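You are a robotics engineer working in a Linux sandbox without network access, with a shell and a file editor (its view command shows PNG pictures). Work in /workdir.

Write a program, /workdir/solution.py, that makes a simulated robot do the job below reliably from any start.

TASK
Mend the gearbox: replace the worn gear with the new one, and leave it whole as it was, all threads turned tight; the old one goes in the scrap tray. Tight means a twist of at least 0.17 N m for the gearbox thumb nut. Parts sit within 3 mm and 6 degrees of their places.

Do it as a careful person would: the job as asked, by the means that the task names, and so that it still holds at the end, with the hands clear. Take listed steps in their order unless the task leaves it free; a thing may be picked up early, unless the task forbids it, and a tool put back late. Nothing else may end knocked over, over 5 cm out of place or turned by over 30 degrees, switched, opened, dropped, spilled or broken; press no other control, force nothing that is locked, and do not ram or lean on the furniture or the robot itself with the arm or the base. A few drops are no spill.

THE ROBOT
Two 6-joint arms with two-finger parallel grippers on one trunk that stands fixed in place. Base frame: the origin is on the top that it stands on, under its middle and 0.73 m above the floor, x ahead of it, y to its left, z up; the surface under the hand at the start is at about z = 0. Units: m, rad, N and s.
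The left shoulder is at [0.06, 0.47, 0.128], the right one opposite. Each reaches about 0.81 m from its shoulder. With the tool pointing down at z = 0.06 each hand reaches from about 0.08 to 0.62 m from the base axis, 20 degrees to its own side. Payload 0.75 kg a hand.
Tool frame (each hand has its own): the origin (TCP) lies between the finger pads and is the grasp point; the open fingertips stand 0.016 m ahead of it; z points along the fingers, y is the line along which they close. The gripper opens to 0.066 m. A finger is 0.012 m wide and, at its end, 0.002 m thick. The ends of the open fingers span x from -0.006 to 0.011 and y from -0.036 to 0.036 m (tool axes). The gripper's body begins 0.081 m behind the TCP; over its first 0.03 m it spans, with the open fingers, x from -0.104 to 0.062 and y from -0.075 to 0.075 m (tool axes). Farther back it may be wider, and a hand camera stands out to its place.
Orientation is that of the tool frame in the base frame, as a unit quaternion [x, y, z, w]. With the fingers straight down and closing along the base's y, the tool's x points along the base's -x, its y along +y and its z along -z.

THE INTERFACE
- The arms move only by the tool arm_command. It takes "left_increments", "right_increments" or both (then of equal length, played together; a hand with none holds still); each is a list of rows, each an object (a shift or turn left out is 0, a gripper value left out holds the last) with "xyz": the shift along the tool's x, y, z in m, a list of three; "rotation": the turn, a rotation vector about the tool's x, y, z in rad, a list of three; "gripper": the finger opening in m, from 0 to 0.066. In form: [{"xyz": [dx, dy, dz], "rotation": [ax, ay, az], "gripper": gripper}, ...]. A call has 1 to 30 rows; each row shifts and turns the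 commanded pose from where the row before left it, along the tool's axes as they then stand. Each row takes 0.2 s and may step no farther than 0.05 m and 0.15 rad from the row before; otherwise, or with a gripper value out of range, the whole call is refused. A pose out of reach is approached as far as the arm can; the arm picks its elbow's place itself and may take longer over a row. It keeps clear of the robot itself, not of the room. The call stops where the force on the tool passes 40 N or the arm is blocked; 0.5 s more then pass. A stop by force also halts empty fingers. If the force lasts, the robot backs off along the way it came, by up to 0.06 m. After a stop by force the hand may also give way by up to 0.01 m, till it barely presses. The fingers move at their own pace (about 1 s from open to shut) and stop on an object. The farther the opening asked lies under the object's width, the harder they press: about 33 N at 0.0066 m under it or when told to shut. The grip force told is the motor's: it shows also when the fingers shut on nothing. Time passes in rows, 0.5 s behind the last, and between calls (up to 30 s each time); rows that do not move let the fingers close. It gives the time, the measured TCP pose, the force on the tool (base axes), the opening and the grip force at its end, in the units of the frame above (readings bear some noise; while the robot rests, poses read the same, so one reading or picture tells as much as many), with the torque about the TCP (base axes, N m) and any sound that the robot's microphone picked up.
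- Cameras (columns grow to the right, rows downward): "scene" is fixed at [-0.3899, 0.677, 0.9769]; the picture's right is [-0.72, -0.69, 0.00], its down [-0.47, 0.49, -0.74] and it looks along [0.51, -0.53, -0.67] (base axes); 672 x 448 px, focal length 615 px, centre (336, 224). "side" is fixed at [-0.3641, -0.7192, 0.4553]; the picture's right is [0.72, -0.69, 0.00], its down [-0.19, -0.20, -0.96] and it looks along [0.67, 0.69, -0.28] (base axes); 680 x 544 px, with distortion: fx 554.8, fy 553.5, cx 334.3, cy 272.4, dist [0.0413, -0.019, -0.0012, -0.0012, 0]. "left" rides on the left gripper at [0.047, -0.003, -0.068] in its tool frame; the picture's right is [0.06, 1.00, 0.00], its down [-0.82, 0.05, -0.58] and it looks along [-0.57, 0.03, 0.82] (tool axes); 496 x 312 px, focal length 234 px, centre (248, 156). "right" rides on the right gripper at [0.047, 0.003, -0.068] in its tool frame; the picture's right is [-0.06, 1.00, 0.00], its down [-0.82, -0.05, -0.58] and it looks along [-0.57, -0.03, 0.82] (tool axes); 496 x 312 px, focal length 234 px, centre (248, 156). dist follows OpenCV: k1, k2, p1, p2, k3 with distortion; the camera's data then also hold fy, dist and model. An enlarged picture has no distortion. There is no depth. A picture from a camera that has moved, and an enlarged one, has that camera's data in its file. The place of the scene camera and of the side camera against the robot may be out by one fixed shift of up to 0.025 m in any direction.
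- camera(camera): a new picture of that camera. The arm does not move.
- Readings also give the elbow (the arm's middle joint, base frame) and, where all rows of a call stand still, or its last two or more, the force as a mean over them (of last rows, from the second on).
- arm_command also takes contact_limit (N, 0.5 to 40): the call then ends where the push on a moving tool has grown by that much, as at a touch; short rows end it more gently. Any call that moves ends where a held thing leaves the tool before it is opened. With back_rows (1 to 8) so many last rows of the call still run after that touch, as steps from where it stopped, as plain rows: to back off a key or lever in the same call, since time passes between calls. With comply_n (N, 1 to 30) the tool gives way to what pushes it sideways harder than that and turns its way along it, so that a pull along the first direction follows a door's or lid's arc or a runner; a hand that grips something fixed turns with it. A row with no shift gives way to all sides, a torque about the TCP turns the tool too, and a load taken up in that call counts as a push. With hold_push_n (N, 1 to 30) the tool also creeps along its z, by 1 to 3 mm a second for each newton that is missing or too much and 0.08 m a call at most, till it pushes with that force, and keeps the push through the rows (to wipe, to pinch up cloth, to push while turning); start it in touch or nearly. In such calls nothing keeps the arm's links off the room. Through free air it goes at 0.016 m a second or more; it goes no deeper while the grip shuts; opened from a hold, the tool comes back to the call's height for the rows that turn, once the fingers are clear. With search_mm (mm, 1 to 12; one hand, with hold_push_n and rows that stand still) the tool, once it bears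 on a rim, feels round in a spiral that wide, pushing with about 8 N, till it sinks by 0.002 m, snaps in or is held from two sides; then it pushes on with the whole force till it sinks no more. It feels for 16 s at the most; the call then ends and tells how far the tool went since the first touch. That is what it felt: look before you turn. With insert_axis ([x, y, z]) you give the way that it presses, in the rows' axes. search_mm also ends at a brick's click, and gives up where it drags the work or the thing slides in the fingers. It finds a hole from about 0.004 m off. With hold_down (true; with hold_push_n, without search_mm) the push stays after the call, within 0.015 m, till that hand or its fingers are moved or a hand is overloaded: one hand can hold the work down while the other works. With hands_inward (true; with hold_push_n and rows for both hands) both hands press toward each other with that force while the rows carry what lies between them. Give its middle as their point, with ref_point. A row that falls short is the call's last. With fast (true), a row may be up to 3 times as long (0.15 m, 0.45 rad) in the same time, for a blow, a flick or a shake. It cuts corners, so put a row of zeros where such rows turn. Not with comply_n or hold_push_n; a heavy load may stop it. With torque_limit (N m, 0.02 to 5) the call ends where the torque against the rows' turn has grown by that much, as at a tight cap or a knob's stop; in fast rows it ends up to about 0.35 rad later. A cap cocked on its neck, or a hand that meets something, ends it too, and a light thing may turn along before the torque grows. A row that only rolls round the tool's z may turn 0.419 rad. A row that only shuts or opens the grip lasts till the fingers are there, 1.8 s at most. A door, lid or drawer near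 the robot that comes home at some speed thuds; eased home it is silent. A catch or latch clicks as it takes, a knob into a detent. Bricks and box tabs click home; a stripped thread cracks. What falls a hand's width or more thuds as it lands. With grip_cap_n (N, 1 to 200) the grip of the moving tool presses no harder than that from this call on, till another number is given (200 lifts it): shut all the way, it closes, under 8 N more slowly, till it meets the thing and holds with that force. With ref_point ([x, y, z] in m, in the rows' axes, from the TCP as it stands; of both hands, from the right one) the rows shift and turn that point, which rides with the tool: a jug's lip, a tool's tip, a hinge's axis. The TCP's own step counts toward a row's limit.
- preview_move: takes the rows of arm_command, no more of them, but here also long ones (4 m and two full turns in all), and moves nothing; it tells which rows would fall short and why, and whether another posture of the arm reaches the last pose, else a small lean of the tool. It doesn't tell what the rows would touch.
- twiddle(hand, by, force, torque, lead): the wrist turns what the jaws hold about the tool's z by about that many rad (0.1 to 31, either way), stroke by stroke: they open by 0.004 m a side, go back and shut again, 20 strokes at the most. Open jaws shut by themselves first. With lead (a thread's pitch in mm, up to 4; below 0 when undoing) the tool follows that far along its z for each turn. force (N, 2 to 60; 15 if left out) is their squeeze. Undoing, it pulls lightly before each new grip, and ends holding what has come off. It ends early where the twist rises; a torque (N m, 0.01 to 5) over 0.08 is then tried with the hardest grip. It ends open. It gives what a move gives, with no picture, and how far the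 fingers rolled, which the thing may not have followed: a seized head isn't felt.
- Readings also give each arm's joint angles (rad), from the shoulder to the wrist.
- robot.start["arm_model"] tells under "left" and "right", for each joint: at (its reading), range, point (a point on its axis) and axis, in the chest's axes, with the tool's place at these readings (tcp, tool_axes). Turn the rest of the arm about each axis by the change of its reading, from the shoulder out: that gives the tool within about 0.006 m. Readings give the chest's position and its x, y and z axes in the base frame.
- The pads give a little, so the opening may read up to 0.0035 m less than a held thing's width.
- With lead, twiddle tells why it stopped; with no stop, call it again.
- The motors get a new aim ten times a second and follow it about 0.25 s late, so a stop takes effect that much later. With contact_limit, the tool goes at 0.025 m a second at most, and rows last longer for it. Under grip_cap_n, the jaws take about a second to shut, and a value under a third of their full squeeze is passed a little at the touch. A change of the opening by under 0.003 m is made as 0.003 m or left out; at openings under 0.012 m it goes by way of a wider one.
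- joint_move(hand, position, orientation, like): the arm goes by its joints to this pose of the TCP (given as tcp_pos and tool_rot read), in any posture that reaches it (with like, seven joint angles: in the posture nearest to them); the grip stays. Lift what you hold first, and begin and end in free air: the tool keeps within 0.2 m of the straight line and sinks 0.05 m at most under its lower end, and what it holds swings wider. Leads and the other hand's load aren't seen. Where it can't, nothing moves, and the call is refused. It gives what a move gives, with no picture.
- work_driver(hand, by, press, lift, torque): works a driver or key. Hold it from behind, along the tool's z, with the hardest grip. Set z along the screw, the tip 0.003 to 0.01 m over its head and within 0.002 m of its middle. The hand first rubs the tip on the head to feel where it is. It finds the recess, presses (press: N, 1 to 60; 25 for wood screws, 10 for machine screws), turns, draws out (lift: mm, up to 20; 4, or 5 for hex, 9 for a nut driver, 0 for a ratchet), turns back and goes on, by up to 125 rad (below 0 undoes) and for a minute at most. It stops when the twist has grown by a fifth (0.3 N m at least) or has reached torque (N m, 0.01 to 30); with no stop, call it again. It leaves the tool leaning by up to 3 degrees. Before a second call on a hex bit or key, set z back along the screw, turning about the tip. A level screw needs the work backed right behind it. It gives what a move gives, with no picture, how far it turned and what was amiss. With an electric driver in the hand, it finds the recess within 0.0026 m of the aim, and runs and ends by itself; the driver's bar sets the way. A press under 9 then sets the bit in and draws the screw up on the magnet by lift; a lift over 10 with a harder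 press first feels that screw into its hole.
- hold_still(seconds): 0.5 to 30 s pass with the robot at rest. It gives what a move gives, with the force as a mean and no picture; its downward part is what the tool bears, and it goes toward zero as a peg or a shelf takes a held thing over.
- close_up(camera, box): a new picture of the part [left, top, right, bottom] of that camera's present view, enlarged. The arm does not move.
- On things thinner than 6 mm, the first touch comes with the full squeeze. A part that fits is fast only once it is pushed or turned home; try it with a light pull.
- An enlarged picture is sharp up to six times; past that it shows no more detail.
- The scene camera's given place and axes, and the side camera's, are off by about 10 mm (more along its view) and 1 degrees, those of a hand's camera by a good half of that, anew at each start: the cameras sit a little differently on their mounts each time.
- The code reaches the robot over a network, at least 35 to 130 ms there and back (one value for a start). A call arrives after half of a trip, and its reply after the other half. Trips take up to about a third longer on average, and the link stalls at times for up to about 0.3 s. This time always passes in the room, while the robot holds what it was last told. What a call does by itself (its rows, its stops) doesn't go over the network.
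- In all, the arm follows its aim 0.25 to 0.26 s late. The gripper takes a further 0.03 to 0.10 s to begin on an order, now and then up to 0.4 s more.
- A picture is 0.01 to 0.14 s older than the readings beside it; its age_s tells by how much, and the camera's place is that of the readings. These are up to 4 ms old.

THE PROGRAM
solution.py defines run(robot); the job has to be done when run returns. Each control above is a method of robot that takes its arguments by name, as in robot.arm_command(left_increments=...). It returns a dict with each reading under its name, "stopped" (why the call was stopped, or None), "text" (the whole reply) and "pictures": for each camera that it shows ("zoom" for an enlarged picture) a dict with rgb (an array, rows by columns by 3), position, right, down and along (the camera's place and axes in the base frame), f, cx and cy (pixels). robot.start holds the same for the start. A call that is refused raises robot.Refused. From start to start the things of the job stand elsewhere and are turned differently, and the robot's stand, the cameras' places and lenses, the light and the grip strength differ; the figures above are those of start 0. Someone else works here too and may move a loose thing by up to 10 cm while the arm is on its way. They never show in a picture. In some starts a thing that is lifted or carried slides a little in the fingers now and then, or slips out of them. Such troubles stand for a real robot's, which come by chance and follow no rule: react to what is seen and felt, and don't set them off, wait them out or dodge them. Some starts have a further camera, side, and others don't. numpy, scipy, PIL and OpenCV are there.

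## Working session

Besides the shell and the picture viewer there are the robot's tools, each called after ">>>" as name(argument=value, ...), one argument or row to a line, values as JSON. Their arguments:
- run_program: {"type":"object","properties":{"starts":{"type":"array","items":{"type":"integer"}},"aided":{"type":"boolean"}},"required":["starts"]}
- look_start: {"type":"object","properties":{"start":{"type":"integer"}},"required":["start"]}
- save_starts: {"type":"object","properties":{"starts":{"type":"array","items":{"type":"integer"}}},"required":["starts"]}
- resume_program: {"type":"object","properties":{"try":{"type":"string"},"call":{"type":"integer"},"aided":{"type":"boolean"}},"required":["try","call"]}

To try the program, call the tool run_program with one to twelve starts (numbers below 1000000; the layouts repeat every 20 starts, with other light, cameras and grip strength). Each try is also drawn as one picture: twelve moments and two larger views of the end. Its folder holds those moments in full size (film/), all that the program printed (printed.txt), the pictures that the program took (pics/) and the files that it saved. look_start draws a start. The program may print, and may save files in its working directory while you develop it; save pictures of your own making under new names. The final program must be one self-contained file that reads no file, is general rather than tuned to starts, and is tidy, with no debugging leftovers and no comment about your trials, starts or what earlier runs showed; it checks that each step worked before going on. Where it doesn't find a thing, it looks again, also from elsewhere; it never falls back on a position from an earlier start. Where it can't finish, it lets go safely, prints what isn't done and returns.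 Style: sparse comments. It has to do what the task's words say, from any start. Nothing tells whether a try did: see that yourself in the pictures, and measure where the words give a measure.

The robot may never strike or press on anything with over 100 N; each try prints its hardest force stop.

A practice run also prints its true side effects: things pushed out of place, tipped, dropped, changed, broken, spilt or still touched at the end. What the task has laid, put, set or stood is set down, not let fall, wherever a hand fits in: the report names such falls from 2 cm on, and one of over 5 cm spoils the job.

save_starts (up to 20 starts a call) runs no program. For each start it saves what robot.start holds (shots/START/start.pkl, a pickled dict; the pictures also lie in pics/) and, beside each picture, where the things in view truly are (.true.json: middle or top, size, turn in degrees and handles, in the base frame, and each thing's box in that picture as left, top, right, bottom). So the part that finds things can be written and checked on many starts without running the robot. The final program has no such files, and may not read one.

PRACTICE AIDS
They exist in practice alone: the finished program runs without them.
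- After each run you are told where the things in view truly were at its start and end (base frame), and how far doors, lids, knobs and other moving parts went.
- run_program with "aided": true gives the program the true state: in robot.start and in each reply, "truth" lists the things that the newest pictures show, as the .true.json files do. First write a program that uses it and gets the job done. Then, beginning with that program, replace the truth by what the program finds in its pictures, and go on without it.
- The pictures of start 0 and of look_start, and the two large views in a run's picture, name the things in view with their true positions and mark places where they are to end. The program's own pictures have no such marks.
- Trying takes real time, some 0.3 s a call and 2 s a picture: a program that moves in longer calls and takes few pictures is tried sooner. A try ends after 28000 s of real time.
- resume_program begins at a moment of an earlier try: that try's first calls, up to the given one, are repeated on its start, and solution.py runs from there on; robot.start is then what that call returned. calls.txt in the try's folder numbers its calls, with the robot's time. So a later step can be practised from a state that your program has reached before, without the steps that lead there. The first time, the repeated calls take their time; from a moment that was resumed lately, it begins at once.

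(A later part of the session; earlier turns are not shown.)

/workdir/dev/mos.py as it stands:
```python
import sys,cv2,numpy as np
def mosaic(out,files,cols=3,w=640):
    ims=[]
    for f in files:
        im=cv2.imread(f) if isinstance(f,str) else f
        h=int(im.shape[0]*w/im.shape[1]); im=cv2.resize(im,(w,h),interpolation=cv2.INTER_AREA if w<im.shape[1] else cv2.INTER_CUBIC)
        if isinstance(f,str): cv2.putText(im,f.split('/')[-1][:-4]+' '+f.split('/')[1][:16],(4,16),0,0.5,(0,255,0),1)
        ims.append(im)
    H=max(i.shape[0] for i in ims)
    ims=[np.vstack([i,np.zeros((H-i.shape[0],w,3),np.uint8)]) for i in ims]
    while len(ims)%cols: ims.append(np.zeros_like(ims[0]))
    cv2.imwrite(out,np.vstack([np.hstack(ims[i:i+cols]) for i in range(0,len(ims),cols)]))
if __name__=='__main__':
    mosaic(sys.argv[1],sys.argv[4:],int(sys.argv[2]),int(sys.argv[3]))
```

```bash
cd /workdir && head -c 29000 dev/job.py
```

```text
from kit import *
from arm import *
from devlog import note, show, checkpoint
#<
REACH = 0.548
CLEAR = 0.112
GAP = 0.014
WRIST = 2.9
TWIST = 0.30
NUDGES = np.array([(0, 0), (0, 0), (0, 1), (0, -1), (1, 0), (-1, 0)]) * 1.1 * MM


class Job:
    def __init__(self, robot):
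        self.robot = robot
        self.arms = [Arm(robot, "left"), Arm(robot, "right")]
        self.survey, self.case_lost = Survey(self.arms), True
        self.nuts, self.bridge, self.middle, self.tray = [nut(STUD), nut(-STUD)], bridge(), middle_gear(), scrap_tray()
        self.worn, self.new = first_gear("worn gear", "brown"), first_gear("new gear", "white")
        self.new.mounted, self.new.lost, self.tray.lost = False, True, True
        self.parts = self.nuts + [self.bridge, self.middle, self.worn, self.new, self.tray]
        self.arm, self.held, self.hold = self.arms[0], None, None
        self.kept_free = {}

    # Where things are

    def where(self, part):
        if part is self.held:
            return self.arm.here() @ self.hold
        return self.seat(part, part.height) if part.mounted else part.pose

    def seat(self, part, height=0.0):
        return raised(self.survey.case @ part.seat, height)

    def gearbox(self):
        back = np.eye(4) if self.survey.case is None else inv(self.survey.case)
        shape = CASE + [OUTPUT_GEAR]
        for part in self.parts:
            if part.mounted:
                shape.append(Placed(raised(part.seat, part.height), part.solids, part is self.bridge))
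            elif not part.lost:
                shape.append(Placed(back @ self.where(part), part.solids, False))
        return shape

    def room(self, points, part):
        """How far each set of points stays from all things but the part."""
        things = POLE + [Placed(self.survey.case, BULK)]
        things += [Placed(self.where(p), p.solids) for p in self.parts if p is not part and not p.lost]
        things += [Placed(T, p.solids) for p, T in self.kept_free.items() if p is not part]
        return np.min([t.distance(points).min(-1) for t in things], 0)

    def distance(self, arm, T):
        return apart(T[..., :3, 3], arm.shoulder)

    def arm_for(self, *places):
        """The arm that reaches all these places, else the one nearest to the first."""
        best = min(self.arms, key=lambda arm: max(self.distance(arm, T) for T in places))
        if all(self.distance(best, T) < REACH for T in places):
            return best
        return min(self.arms, key=lambda arm: self.distance(arm, places[0]))

    def heading(self, arm):
        """Along the gearbox, away from the arm's shoulder."""
        along = self.survey.case[:3, 1] * np.sign(self.survey.case[:3, 1] @ (self.survey.case[:3, 3] - arm.shoulder))
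        return np.arctan2(along[1], along[0])

    def hand_on(self, arm, part, T, turn_by=0.0):
        R = downward(self.heading(arm) + turn_by)
        if part.round:
            return pose(apply(T, UP * part.grip), align(UP, T[:3, 2]) @ R)
        along = max((T[:3, :3] @ downward(a) for a in (-np.pi / 2, np.pi / 2)), key=lambda A: A[:, 0] @ R[:, 0])
        return pose(apply(T, UP * part.grip), along) @ pose((0.018, 0, 0))

    def roomy_turn(self, part, T):
        """By how much to turn the hand so that it has room round a part at T."""
        points = hand_points(part.width + GAP)
        return max(np.array([0, 30, -30, 60, -60, 90, -90, 120, -120]) * DEG,
                   key=lambda a: min(self.room(apply(self.hand_on(self.arm, part, T, a), points), part), 6 * MM))

    def grasp(self, part):
        T = self.where(part)
        return self.hand_on(self.arm, part, T, 0 if part.mounted else self.roomy_turn(part, T))

    def carrying(self, T, heading=None):
        """The hand's pose that brings the held part to T."""
        if self.held.round:
            R = downward(self.heading(self.arm) if heading is None else heading) @ self.hold[:3, :3]
            T = pose(T[:3, 3], align(R[:, 2], T[:3, 2]) @ R)
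        return T @ inv(self.hold)

    def free_spot(self, part, arms):
        """A place on the board, or else on the table beside it, with room for the part and these arms' fingers."""
        rim = strokes(level(part.rim, 0.008), level(np.roll(part.rim, -1, 0), 0.008), 0.01)[:, :3]
        grid = scatter(UP * BOARD, 0.33, 0.01)[:, :3, 3]
        foot = (grid[:, None] + rim)[..., :2]
        on_board = ((foot > BOARD_SPAN[0] + 0.005) & (foot < BOARD_SPAN[1] - 0.005)).all((1, 2))
        beside = (foot < BOARD_SPAN[0] - 0.02).all(1).any(1) & (foot < BOARD_SPAN[1]).all((1, 2))
        grid[beside, 2] = 0
        grid = grid[on_board | beside]
        T = pose(R=self.survey.case[:3, :3])
        places = apply(self.survey.case, grid)
        spare = np.minimum(self.room(apply(T, rim) + places[:, None], part) - 0.018, places[:, 0] - 0.11)
        for arm in arms:
            hand = self.hand_on(arm, part, T)
            away = apart(hand[:3, 3] + places, arm.shoulder)
            spare = np.minimum(spare, self.room(apply(hand, hand_points(part.width + GAP)) + places[:, None], part) - 0.008)
            spare = np.minimum(spare, 3 * np.minimum(REACH - 0.008 - away, away - 0.25))
        if spare.max() < -0.004:
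            raise Trouble("there is no room for the %s" % part.name)
        merit = np.clip(spare, 0, 0.012) + 10 * np.minimum(spare, 0) + 0.7 * grid[:, 2]
        return pose(places[np.argmax(merit - 0.03 * apart(places, self.where(part)[:3, 3]))], T[:3, :3])

    # Looking

    def look(self):
        """Sees the gearbox, which corrects its place and the hand's."""
        arm = self.arm
        view = arm.picture()
        prior, cov = self.survey.expect(arm)
        fit = locate(view, self.gearbox(), prior, 2 * cov + spread(.5, .5, .5, .2, .2, .2), arm.cover())
        show(self, "look", view, fit, prior)
        if fit.share > 0.35 and fit.hits > 15:
            self.survey.learn(arm, fit.X, 4 * fit.cov)
        elif fit.count > 45:
            self.case_lost = True
            raise Trouble("the gearbox is not where it was")
        return view

    def see(self, part, guess, cov, view=None):
        """The part's pose near a guess, or None if it isn't there."""
        arm = self.arm
        X = inv(arm.eye()) @ guess
        middle = apply(X, UP * part.top / 2)
        zoom = (4000 if part.teeth else 25 / part.radius) * middle[2] / arm.lens.f
        if zoom > 1.4:
            view = arm.close_up(middle, zoom)
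        elif view is None:
            view = arm.picture()
        twists = (0,)
        if part.teeth:
            twists = np.arange(-1, 2) / 3 * 2 * np.pi / part.teeth
            cov = cov + spread(0, 0, 0, 0, 0, 150 / part.teeth)
        fit = locate(view, part.exact, X, cov, arm.cover(), part.rough, twists)
        colour = colouring(view, fit.X[None], part.colours[:1])[0] / part.colours[0][2]
        show(self, "see", view, fit, X, part, colour)
        return arm.eye() @ fit.X if fit.share > 0.3 and fit.hits > 10 and colour > 0.2 else None

    def measure(self, view=None):
        """Sees how the held part sits in the fingers."""
        pads = pose((0, 0, 0.008))
        for cov in (spread(1.5, .4, 1.5, .7, 3, .7), spread(4, .5, 4, 1.5, 10, 3)):
            T = self.see(self.held, self.where(self.held), moved(cov, inv(pads) @ self.hold), view)
            if T is not None:
                self.hold = inv(self.arm.here()) @ T
                return
        note("UNMEASURED", self.held.name)

    def lookouts(self, hints):
        """Leads a hand from one point of view to the next: over the hints first, then over the whole work top."""
        top = [np.array([x, y, 0]) for x in (0.2, 0.38) for y in (-0.36, -0.18, 0, 0.18, 0.36)]
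        top.sort(key=lambda p: apart(p, hints[0] if hints else (0.3, 0)))
        for turn_by in (0, 1.1, -1.1):
            for target in hints + top:
                arm = min(self.arms, key=lambda a: apart(target, a.shoulder))
                outward = (target - arm.shoulder)[:2]
                heading = np.arctan2(outward[1], outward[0]) + turn_by
                place = outward - 0.11 * np.array([np.cos(heading), np.sin(heading)])
                place *= np.clip(np.linalg.norm(place), 0.22, 0.52) / np.linalg.norm(place)
                place = np.clip(place + arm.shoulder[:2], (0.17, -0.45), (0.45, 0.45))
                self.use(arm)
                self.travel(pose(np.r_[place, 0.18], downward(heading)), 0.066)
                view = arm.picture()
                if arm.finger_fit.share < 0.6:
                    arm.finger_fit = max(arm.finger_fit, arm.see_fingers(view), key=lambda f: f.share)
                    arm.mount = arm.finger_fit.X
                yield view

    def overview(self):
        return View(self.robot.camera(camera="scene")["pictures"]["scene"])

    def find_gearbox(self):
        scene = self.overview()
        T, share = spot_gearbox(scene, scene.told, self.gearbox())
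        note("scene gearbox", None if T is None else T[:2, 3], share)
        for view in self.lookouts([T[:3, 3]] if share > 0.3 else []):
            T, share = spot_gearbox(view, self.arm.eye(), self.gearbox(), self.arm.cover())
            note("hand gearbox", None if T is None else T[:2, 3], share)
            if share > 0.4:
                self.survey.restart(T)
                self.case_lost = False
                self.look()
                return
        raise LookupError("the gearbox is nowhere to be seen")

    def candidates(self, part, view, eye, cover=None):
        pitch, yaws = (2.5 * MM, (0,)) if part.round else (7 * MM, np.arange(0, 180, 9) * DEG)
        places = self.survey.case @ scatter(np.array([0.03, 0, BOARD]), 0.4, pitch, yaws)
        places = places[apply(inv(self.survey.case), places[:, :3, 3])[:, 0] < 0.22]
        for other in self.parts:
            if other is not part and other.name == part.name and not other.lost:
                places = places[apart(places[:, :3, 3], self.where(other)[:3, 3]) > 0.02]
        found = sweep(view, eye, places, part.colours, part.solids, 0.7 if part.round else 2, cover, 3)
        note("candidates", part.name, [(np.round(T[:2, 3], 3).tolist(), round(float(s), 2)) for T, s in found])
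        return [T for T, score in found if score > max(0.6, 0.8 * found[0][1])]

    def hunt(self, part):
        """Finds a part that isn't where it was, or hasn't been seen yet."""
        scene = self.overview()
        hints = self.candidates(part, scene, scene.told)[:1] + ([] if part.pose is None else [part.pose])
        for view in self.lookouts([T[:3, 3] for T in hints]):
            eye = self.arm.eye()
            for T in self.candidates(part, view, eye, self.arm.cover()):
                ray = np.r_[apply(inv(T), eye[:3, 3]), 0, 0, 0] * 0.03
                lean = 10 if part.teeth else 2
                cov = spread(2, 2, 2, lean, lean, 0.1) if part.round else spread(6, 6, 2, 2, 2, 6)
                T = self.see(part, T, cov + np.outer(ray, ray), view)
                if T is not None:
                    part.pose, part.lost = T, False
                    return
        raise LookupError("the %s is nowhere to be seen" % part.name)

    def observe(self, part, doubt):
        """Sees a part again where it should be."""
        if part.mounted:
            self.look()
            return
        T = self.see(part, part.pose, spread(doubt, doubt, doubt, 1.5, 1.5, 0.1 if part.round else 2))
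        if T is None:
            part.lost = True
            raise Trouble("the %s is not where it was" % part.name)
        part.pose = T

    # Moving

    def travel(self, goal, width=None):
        """Goes to a pose, over the top of everything."""
        arm, here = self.arm, self.arm.here()
        height = CLEAR + (0.015 if self.held is None else max(0.015, self.hold[2, 3]))
        way = [goal]
        if apart(here[:3, 3], goal[:3, 3]) > 0.012:
            way = [raised(T, height - T[2, 3]) for T in (here, goal) if T[2, 3] < height - 0.003] + way
        roll = arm.joints_for(goal, np.r_[arm.q[:5], 0])[5]
        if abs(roll - arm.aim[5]) > 1.5:
            if here[2, 3] < height - 0.003 and len(way) > 1:
                arm.move(way.pop(0))
            arm.roll_to(roll)
        arm.move(*way, width=width)

    def park(self, arm):
        self.arm, side = arm, np.sign(arm.shoulder[1])
        self.travel(pose(arm.shoulder * [1, 1, 0] + [0.29, -0.07 * side, 0.22], downward(-0.8 * side)))
        arm.parked = True

    def use(self, arm):
        for other in self.arms:
            if other is not arm and not other.parked:
                self.park(other)
        self.arm = arm

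    def fetch(self, part):
        arm = self.arm
        self.travel(self.grasp(part) @ pose((0, 0, -0.045)), part.width + GAP)
        self.observe(part, 4)
        hand = inv(self.where(part)) @ self.grasp(part)
        above = self.where(part) @ hand @ pose((0, 0, -0.024))
        if np.linalg.norm(miss(arm.here(), above)[:2]) > 0.005:
            arm.move(above, pace=0.015)
        arm.move(self.where(part) @ hand @ pose((0, 0, -0.006)), pace=0.012)
        before = self.where(part)
        self.observe(part, 1.5)
        goal = shifted(before @ hand, miss(before, self.where(part))[:3]) if part.round else self.where(part) @ hand
        arm.settle(goal, (0, 0, 0.008), side=0.7 * MM, height=1.1 * MM, lean=1.2 * DEG)
        arm.grip(0)
        note("GRIP", part.name, arm.clock, arm.width, np.round(gap(goal, arm.here()) * 1e3, 1))
        if abs(arm.width - part.width + 0.001) > 0.004:
            part.lost = not part.mounted
            raise Trouble("the fingers missed the %s" % part.name)
        self.take_up(part)

    def take_up(self, part):
        arm, rise = self.arm, part.rise + 0.006 - part.height if part.mounted else 0.012
        self.hold, self.held = inv(arm.here()) @ self.where(part), part
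        self.hold[1, 3] = 0
        part.mounted, part.height = False, 0.0
        arm.move(raised(arm.here(), rise), pace=0.008, free=False)
        self.survey.stir(0.5 * MM, 0.3 * DEG)

    def let_go(self):
        part, self.held.pose = self.held, self.where(self.held)
        self.arm.grip(part.width + GAP)
        self.held = None

    def lay(self, T):
        """Sets the held part down at T and sees that it lies there."""
        arm, part = self.arm, self.held
        heading = self.heading(arm) + self.roomy_turn(part, T)
        self.travel(self.carrying(raised(T, 0.02), heading))
        self.measure()
        arm.move(self.carrying(raised(T, -0.003), heading), pace=0.008, free=False)
        short = self.where(part)[2, 3] - T[2, 3]
        note("LAY", part.name, arm.clock, np.round(T[:3, 3], 3), "short", round(short * 1e3, 1), arm.force)
        if short > 0.007:
            self.kept_free[first_gear("something", "white")] = T
            raise Trouble("something is in the way of the %s" % part.name)
        self.let_go()
        self.kept_free.pop(part, None)
        arm.move(raised(arm.here(), 0.035), pace=0.02)
        self.observe(part, 2)

    def pick_up_for(self, part, goal):
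        """Gets the part into a hand that reaches the goal, by way of the board if need be."""
        for _ in range(4):
            if self.held is None:
                if part.lost:
                    self.hunt(part)
                self.use(self.arm_for(self.where(part), goal))
                self.fetch(part)
            if self.distance(self.arm, goal) < REACH or self.arm is self.arm_for(goal):
                return
            self.lay(self.free_spot(part, self.arms))
        raise Trouble("no hand reaches the place of the %s" % part.name)

    # Fitting

    def line_up(self, nudge=(0, 0), wrist=None):
        """Holds the part right over its shaft or stud; returns the hand's pose as a function of the part's height."""
        arm, part, heading = self.arm, self.held, None

        def at(height):
            return self.carrying(self.seat(part, height) @ pose((*nudge, 0)), heading)

        self.travel(at(part.rise + 0.02))
        self.measure(self.look())
        slid = miss(inv(self.hand_on(arm, part, self.seat(part))) @ self.seat(part), self.hold)
        lean = np.arccos(np.clip(-self.hold[2, 2], -1, 1))
        note("HOLD", part.name, np.round(slid[:3] * 1e3, 1), round(lean / DEG, 1))
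        if np.linalg.norm(slid[:2]) > (4 if wrist is None else 1.6) * MM or abs(slid[2]) > 4 * MM or lean > 8 * DEG:
            self.lay(self.free_spot(part, [arm]))
            raise Trouble("the %s slid in the fingers" % part.name)
        if wrist is not None:
            arm.roll_to(wrist)
            heading = arm.heading()
        arm.move(at(part.rise + 0.005), pace=0.008)
        for _ in range(2):
            self.measure(self.look())
            off = miss(self.where(part), at(part.rise + 0.005) @ self.hold)
            arm.settle(at(part.rise + 0.005), self.hold[:3, 3], height=1.5 * MM, lean=(0.8 if part.round else 0.3) * DEG)
            if np.linalg.norm(off[:2]) < 2.5 * MM:
                break
        return at

    def height_of(self, part):
        return self.where(part)[2, 3] - self.seat(part)[2, 3]

    def fit(self, part):
        """Slides a gear or the bridge down to its seat."""
        for nudge in NUDGES:
            self.pick_up_for(part, self.seat(part))
            arm, at = self.arm, self.line_up(nudge)
            arm.move(at(part.rise - 0.007), pace=0.004, free=False)
            note("ENTER", part.name, round(self.height_of(part) * 1e3, 1), arm.force)
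            if self.height_of(part) < part.rise - 0.003:
                arm.move(at(-0.0025), pace=0.006, free=False)
                self.survey.stir(0.7 * MM, 0.4 * DEG)
                self.measure(self.look())
                off = gap(self.seat(part), self.where(part))
                note("SEAT", part.name, np.round(off[:3] * 1e3, 1), round(tilt(self.where(part)) / DEG, 1), arm.force)
                if np.linalg.norm(off[:2]) < 2.5 * MM and off[2] < 2 * MM and tilt(self.where(part)) < 2.5 * DEG:
                    self.let_go()
                    part.mounted = True
                    arm.move(raised(arm.here(), 0.03), pace=0.015)
                    return
            arm.move(raised(arm.here(), part.rise + 0.012 - self.height_of(part)), pace=0.008, free=False)
            self.survey.stir(1 * MM, 0.5 * DEG)
        raise Trouble("the %s does not go on" % part.name)

    # The thumb nuts

    def nut_height(self, nut, guess, doubt=1.5):
        T = self.see(nut, self.seat(nut, guess), spread(.4, .4, doubt, .3, .3, .1), self.look())
        return None if T is None else T[2, 3] - self.seat(nut)[2, 3]

    def embrace(self, nut, wrist, check):
        """Brings the open fingers round a nut on its stud, with the wrist wound up."""
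        arm, opening = self.arm, nut.width + 0.01

        def over(by):
            return pose(apply(self.where(nut), UP * (nut.grip + by)), downward(arm.heading()))

        if np.linalg.norm(miss(arm.here(), over(0))[:3]) < 0.008:
            arm.roll_to(wrist, opening)
        else:
            self.travel(raised(self.grasp(nut), 0.026), opening)
            self.look()
            for angle in (wrist,) if arm.rolled else (-0.4 * wrist, wrist):
                arm.roll_to(angle)
                self.look()
            arm.rolled = check = True
            arm.settle(over(0.024), side=1.2 * MM, height=3 * MM, lean=1 * DEG)
            arm.move(over(0), pace=0.008)
        if check:
            seen = self.nut_height(nut, nut.height)
            note("NUT", round(nut.height * 1e3, 2), "seen", seen and round(seen * 1e3, 2))
            if seen is None:
                raise Trouble("the thumb nut can't be seen")
            if abs(seen - nut.height) > 1.5 * MM:
                nut.height = float(np.clip(seen, 0, THREAD))
        arm.settle(over(0), (0, 0, 0.008), side=0.6 * MM, height=1.8 * MM, lean=0.7 * DEG)

    def stroke(self, nut, wrist, **options):
        arm, before = self.arm, self.arm.q[5]
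        whole = arm.roll_to(wrist, 0, **options)
        self.survey.stir(0.7 * MM, 0.3 * DEG)
        note("STROKE", arm.clock, whole, arm.width, round(arm.q[5], 3), arm.reply[arm.side + "_moment"])
        if abs(arm.width - nut.width + 0.001) > 0.004:
            raise Trouble("the fingers lost the thumb nut")
        nut.height = float(np.clip(nut.height + (arm.q[5] - before) / (2 * np.pi) * PITCH, 0, THREAD + 0.5 * MM))
        return whole

    def comes_off(self, nut):
        """Pulls lightly, and sees whether the nut comes along."""
        arm, before = self.arm, self.arm.here()
        arm.move(raised(before, 0.004), free=False)
        lifted = arm.here()[2, 3] - before[2, 3]
        seen = self.nut_height(nut, min(nut.height, THREAD) + lifted / 2, 2.5)
        note("PULL", round(lifted * 1e3, 1), "height", round(nut.height * 1e3, 2), "seen", seen and round(seen * 1e3, 2), arm.force)
        if seen is not None and seen > THREAD + 1.5 * MM:
            nut.height = seen
            return True
        arm.move(before, free=False)
        return False

    def unscrew(self, nut):
        self.use(self.arm_for(self.where(nut)))
        for count in range(12):
            self.embrace(nut, -WRIST, count % 2 == 0)
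            self.stroke(nut, WRIST)
            if nut.height > THREAD - 0.3 * MM and self.comes_off(nut):
                self.take_up(nut)
                return
        raise Trouble("the thumb nut does not come off")

    def start_thread(self, nut):
        for nudge in NUDGES:
            self.pick_up_for(nut, self.seat(nut))
            arm, at = self.arm, self.line_up(nudge, WRIST)
            arm.move(at(THREAD - 0.003), pace=0.004, free=False)
            note("ENTER", nut.name, round(self.height_of(nut) * 1e3, 1), arm.force)
            nut.height = THREAD
            self.stroke(nut, -WRIST)
            if not self.comes_off(nut):
                nut.mounted, self.held = True, None
                return
            arm.move(raised(arm.here(), 0.015), pace=0.008, free=False)
        raise Trouble("the thumb nut does not take")

    def tighten(self, nut):
        """Turns on in small steps until the twist is well over what is asked."""
        arm, twists = self.arm, []
        for _ in range(30):
            if arm.aim[5] < -WRIST:
                self.embrace(nut, -1, False)
                arm.grip(0)
            arm.play(arm.roll_rows(-0.05) + [{}])
            twists.append(arm.reply[arm.side + "_moment"][2])
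            note("TIGHT", round(arm.q[5], 3), "lag", round((arm.q[5] - arm.aim[5]) * 7.7, 3), twists[-1], arm.width)
            if len(twists) > 2 and np.mean(twists[-3:]) > TWIST:
                return True
        return False

    def screw_on(self, nut):
        if not nut.mounted:
            self.start_thread(nut)
        self.use(self.arm_for(self.where(nut)))
        for count in range(12):
            self.embrace(nut, WRIST, count % 2 == 0)
            near = nut.height < 1.5 * MM
            whole = self.stroke(nut, -WRIST, pace=0.2 if near else 0.41, torque_limit=0.06 if near else 0.12)
            if not whole and nut.height < 1.5 * MM and self.tighten(nut):
                self.survey.stir(1 * MM, 2 * DEG)
                self.arm.grip(nut.width + 0.01)
                nut.height = 0.0
                seen = self.nut_height(nut, 0)
                note("NUT home", seen)
                if seen is not None and seen < 1.5 * MM:
                    self.arm.move(raised(self.arm.here(), 0.03), pace=0.015)
                    return
        raise Trouble("the thumb nut does not get tight")

    # The job

    def survey_bench(self):
        for part in (self.tray, self.new):
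            if part.lost:
                self.hunt(part)
        for part, goal in ((self.new, self.seat(self.new)), (self.worn, self.tray.pose)):
            if self.distance(self.arm_for(self.where(part), goal), goal) > REACH - 0.005:
                self.kept_free[part] = self.free_spot(part, self.arms)
                break
        for part in (self.bridge, self.middle):
            self.kept_free[part] = self.free_spot(part, [self.arm_for(self.seat(part))])

    def set_aside(self, part):
        if part.lost:
            self.hunt(part)
        if part.mounted and part in self.nuts:
            self.unscrew(part)
        elif part.mounted or (self.held is None and self.where(part)[2, 3] > 0.025):
            self.pick_up_for(part, self.where(part))
        if self.held is part:
            self.lay(self.free_spot(part, [self.arm]))

    def scrap(self, part):
        for _ in range(3):
            if self.tray.lost and self.held is None:
                self.hunt(self.tray)
            goal = pose(self.tray.pose[:3, 3] * [1, 1, 0] + UP * (BOARD + 0.004))
            self.pick_up_for(part, goal)
            self.lay(goal)
            self.arm.move(raised(self.arm.here(), 0.06), width=0.066)
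            self.observe(self.tray, 5)
            off = gap(self.tray.pose, part.pose)
            note("SCRAP", np.round(off[:3] * 1e3, 1))
            if abs(off[0]) < 0.031 and abs(off[1]) < 0.019 and tilt(part.pose) < 10 * DEG:
                return
        raise Trouble("the %s is not in the tray" % part.name)

    def recover(self):
        """Gets the hand back to where a step can begin again."""
        arm, part = self.arm, self.held
        if part is not None and arm.width < part.width / 2:
            part.pose, part.lost, self.held = self.where(part), True, None
        if self.held is None:
            arm.grip(min(max(arm.width, 0.02) + GAP, 0.066))
        rise = CLEAR + 0.03 - arm.here()[2, 3]
        if rise > 0:
            arm.move(raised(arm.here(), rise), pace=0.012, free=False)
        if self.case_lost and self.held is not None:
            self.lay(self.free_spot(self.held, [arm]))

    def steps(self):
        yield "find the tray and the new gear", self.survey_bench, ()
        for part in self.nuts + [self.bridge, self.middle]:
            yield "take off the " + part.name, self.set_aside, (part,)
        yield "lay the worn gear in the scrap tray", self.scrap, (self.worn,)
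        for part in (self.new, self.middle, self.bridge):
            yield "fit the " + part.name, self.fit, (part,)
        for part in self.nuts:
            yield "screw the thumb nut on tight", self.screw_on, (part,)

    def attempt(self, action, arguments):
        for count in range(7):
            try:
                if count:
                    self.recover()
                if self.case_lost:
                    self.find_gearbox()
                return action(*arguments)
            except Trouble as trouble:
                print("Trying again:", trouble)
                note("TROUBLE", self.arm.clock, trouble)
        raise LookupError("it went wrong too often")

    def withdraw(self):
        """Sets down what is held and takes both hands away."""
        for _ in range(3):
            try:
                if self.held is not None:
                    self.recover()
                if self.held is not None:
                    self.lay(self.free_spot(self.held, [self.arm]))
                if self.arm.width < 0.03:
                    self.arm.grip(0.04)
                for arm in sorted(self.arms, key=lambda a: a is not self.arm):
                    if not arm.parked:
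                        self.park(arm)
                return
            except Trouble:
                pass

    def work(self, first=0):
        steps = list(self.steps())
        for done, (name, action, arguments) in list(enumerate(steps))[first:]:
            checkpoint(self, done, name)
            try:
                self.attempt(action, arguments)
            except LookupError as reason:
                print("Giving up: %s. Not done: %s." % (reason, "; ".join(step[0] for step in steps[done:])))
                break
        else:
            print("The gearbox is mended.")
        self.withdraw()
```

View /workdir/start0/pics/000_scene.png

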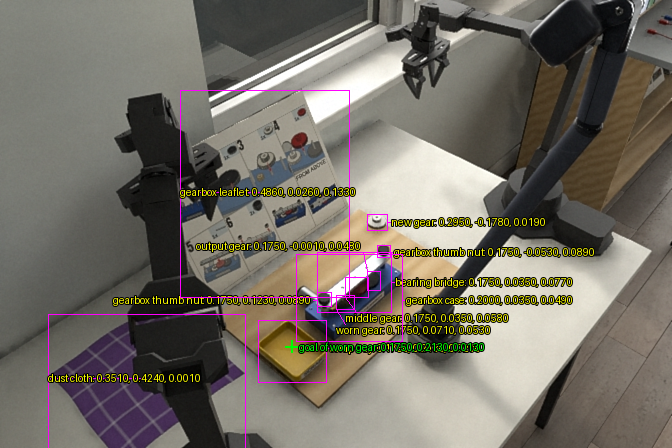

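>>> run_program(
  starts=[1],
  aided=true,
)

```text
start 1: the program ran to its end; ended at 58 s after 32 calls; force stops 0; side effects: none; picture: runs/013_start1/film.png
truly, at the start (base frame, m): output gear middle [0.225, -0.051, 0.048], turned -90.0 degrees; new gear middle [0.261, -0.226, 0.019], turned 34.0 degrees; middle gear middle [0.225, -0.015, 0.058], turned -90.0 degrees; bearing bridge middle [0.225, -0.015, 0.077], turned -90.0 degrees; gearbox thumb nut middle [0.225, 0.073, 0.089], turned -90.0 degrees; gearbox thumb nut middle [0.225, -0.103, 0.089], turned -90.0 degrees; worn gear middle [0.225, 0.021, 0.053], turned -90.0 degrees; scrap top [0.225, 0.163, 0.013], turned -90.0 degrees; scrap tray middle [0.225, 0.163, 0.02], turned -90.0 degrees; gearbox leaflet middle [0.528, -0.025, 0.133], turned -89.0 degrees; gearbox case middle [0.25, -0.015, 0.049], turned -90.0 degrees; gearbox board middle [0.26, -0.015, 0.005], turned -90.0 degrees; dust cloth middle [0.401, 0.374, 0.001], its own corners [[0.268, 0.51, 0.002], [0.264, 0.25, 0.001], [0.527, 0.243, 0.001], [0.53, 0.503, 0.002]], 100% lying open
truly, at the end (base frame, m): output gear middle [0.225, -0.051, 0.048], turned -90.0 degrees; new gear middle [0.274, -0.203, 0.019], turned 34.0 degrees; middle gear middle [0.225, -0.015, 0.058], turned -90.0 degrees; bearing bridge middle [0.225, -0.015, 0.077], turned -90.0 degrees; gearbox thumb nut middle [0.225, 0.073, 0.089], turned -90.0 degrees; gearbox thumb nut middle [0.225, -0.103, 0.089], turned -90.0 degrees; worn gear middle [0.225, 0.021, 0.053], turned -90.0 degrees; scrap top [0.225, 0.163, 0.013], turned -90.0 degrees; gearbox board middle [0.26, -0.015, 0.005], turned -90.0 degrees; gearbox case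 middle [0.25, -0.015, 0.049], turned -90.0 degrees; dust cloth middle [0.401, 0.374, 0.001], its own corners [[0.268, 0.51, 0.002], [0.264, 0.25, 0.001], [0.527, 0.243, 0.001], [0.53, 0.503, 0.002]], 100% lying open; gearbox leaflet middle [0.528, -0.025, 0.133], turned -89.0 degrees; scrap tray middle [0.225, 0.163, 0.02], turned -90.0 degrees
```

```bash
cd /workdir/runs/013_start1 && grep -v -E "went|settle" log.txt | cut -c1-260; ls seen; cat printed.txt; cd /workdir; python3 dev/mos.py view/m.png 3 600 runs/013_start1/seen/*.jpg
```

```text
scene gearbox [ 0.203  -0.0084] 0.6561646452949896
hand gearbox [ 0.2196 -0.0049] 0.6379079730413807
 look 005 r 9.6 0.72 349 surprise [-0.3  7.7 -2.1 -1.9 -1.   0.1] at [ -50.2 -107.5  178.7] G [219.6  -4.9   0.3] m [0. 0. 0. 0.]
candidates scrap tray [([0.198, 0.17], 1.82), ([0.177, 0.17], 1.05), ([0.226, 0.17], 1.04)]
candidates scrap tray [([0.213, 0.128], 1.66), ([0.213, 0.149], 1.17), ([0.192, 0.135], 0.91)]
 see  009_scrap l 23.1 0.72 148 col 0.65 moved [ 6.7 -0.6 -5.   1.7 -3.4 -1.2] at [209.3 134.1  14. ] tilt 3.8 [([0.225, 0.163, 0.02], 0)]
candidates new gear [([0.238, -0.216], 1.57), ([0.411, 0.13], 0.92), ([0.412, 0.05], 0.89)]
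candidates new gear [([0.261, -0.22], 1.55), ([0.299, 0.085], 1.11), ([0.246, 0.099], 0.95)]
 see  014_new r 31.8 0.76 145 col 1.00 moved [ 1.1  1.7 -2.4  0.3 -0.8 -1.1] at [ 258.9 -220.4   11.4] tilt 0.9 [([0.261, -0.226, 0.019], 0)]
bridge spot [ 0.11  -0.08   0.009]
 see  016_new r 36.4 0.73 140 col 1.00 moved [ 2.2 -0.2  2.1 -0.1  0.   0.5] at [ 259.1 -222.6    9.3] tilt 0.8 [([0.261, -0.226, 0.019], 0)]
 see  018_new r 38.8 0.60 88 col 0.99 moved [ 0.9  0.2  0.2  0.1 -0.   0.1] at [ 259.  -223.5    9.1] tilt 0.9 [([0.261, -0.226, 0.019], 0)]
GRIP new gear 43.5 0.0176 [ 0.1  0.5 -0.2 -7.1  9.1 -0.4]
 see  024_new r 44.9 0.40 45 col 0.82 moved [-0.1 -0.2  0.1 -0.  -0.  -0.1] at [ 257.5 -224.6   17.9] tilt 0.3 [([0.26, -0.227, 0.027], 1)]
 look 026 r 48.5 0.86 89 surprise [-1.8  1.6 -0.1 -0.2  0.3  0.1] at [ 22.  -41.2 138.9] G [219.6 -10.8   0.4] m [ 0.2 -0.  -0.  -0. ]
 see  026_new r 48.5 0.43 49 col 0.84 moved [-0.5  0.  -0.1 -0.  -0.2 -0.1] at [240.3 -51.7 113.2] tilt 0.6 [([0.245, -0.055, 0.123], 1)]
 see  028_new r 53.0 0.33 37 col 0.82 moved [ 0.1  0.   0.1 -0.   0.3  0. ] at [ 268.4 -201.6   29.8] tilt 0.1 [([0.272, -0.204, 0.039], 1)]
LAY new gear 55.0 [ 0.269 -0.202  0.009] short 0.3 [-2.5 -2.4  1.3]
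 see  032_new r 57.5 0.75 141 col 1.00 moved [-0.6 -0.4 -0.1  0.3  0.  -0.1] at [ 269.9 -199.6    9.4] tilt 0.6 [([0.274, -0.203, 0.019], 0)]
005_look.jpg
009_scrap.jpg
014_new.jpg
016_new.jpg
018_new.jpg
024_new.jpg
026_look.jpg
026_new.jpg
028_new.jpg
032_new.jpg
all.pkl
```

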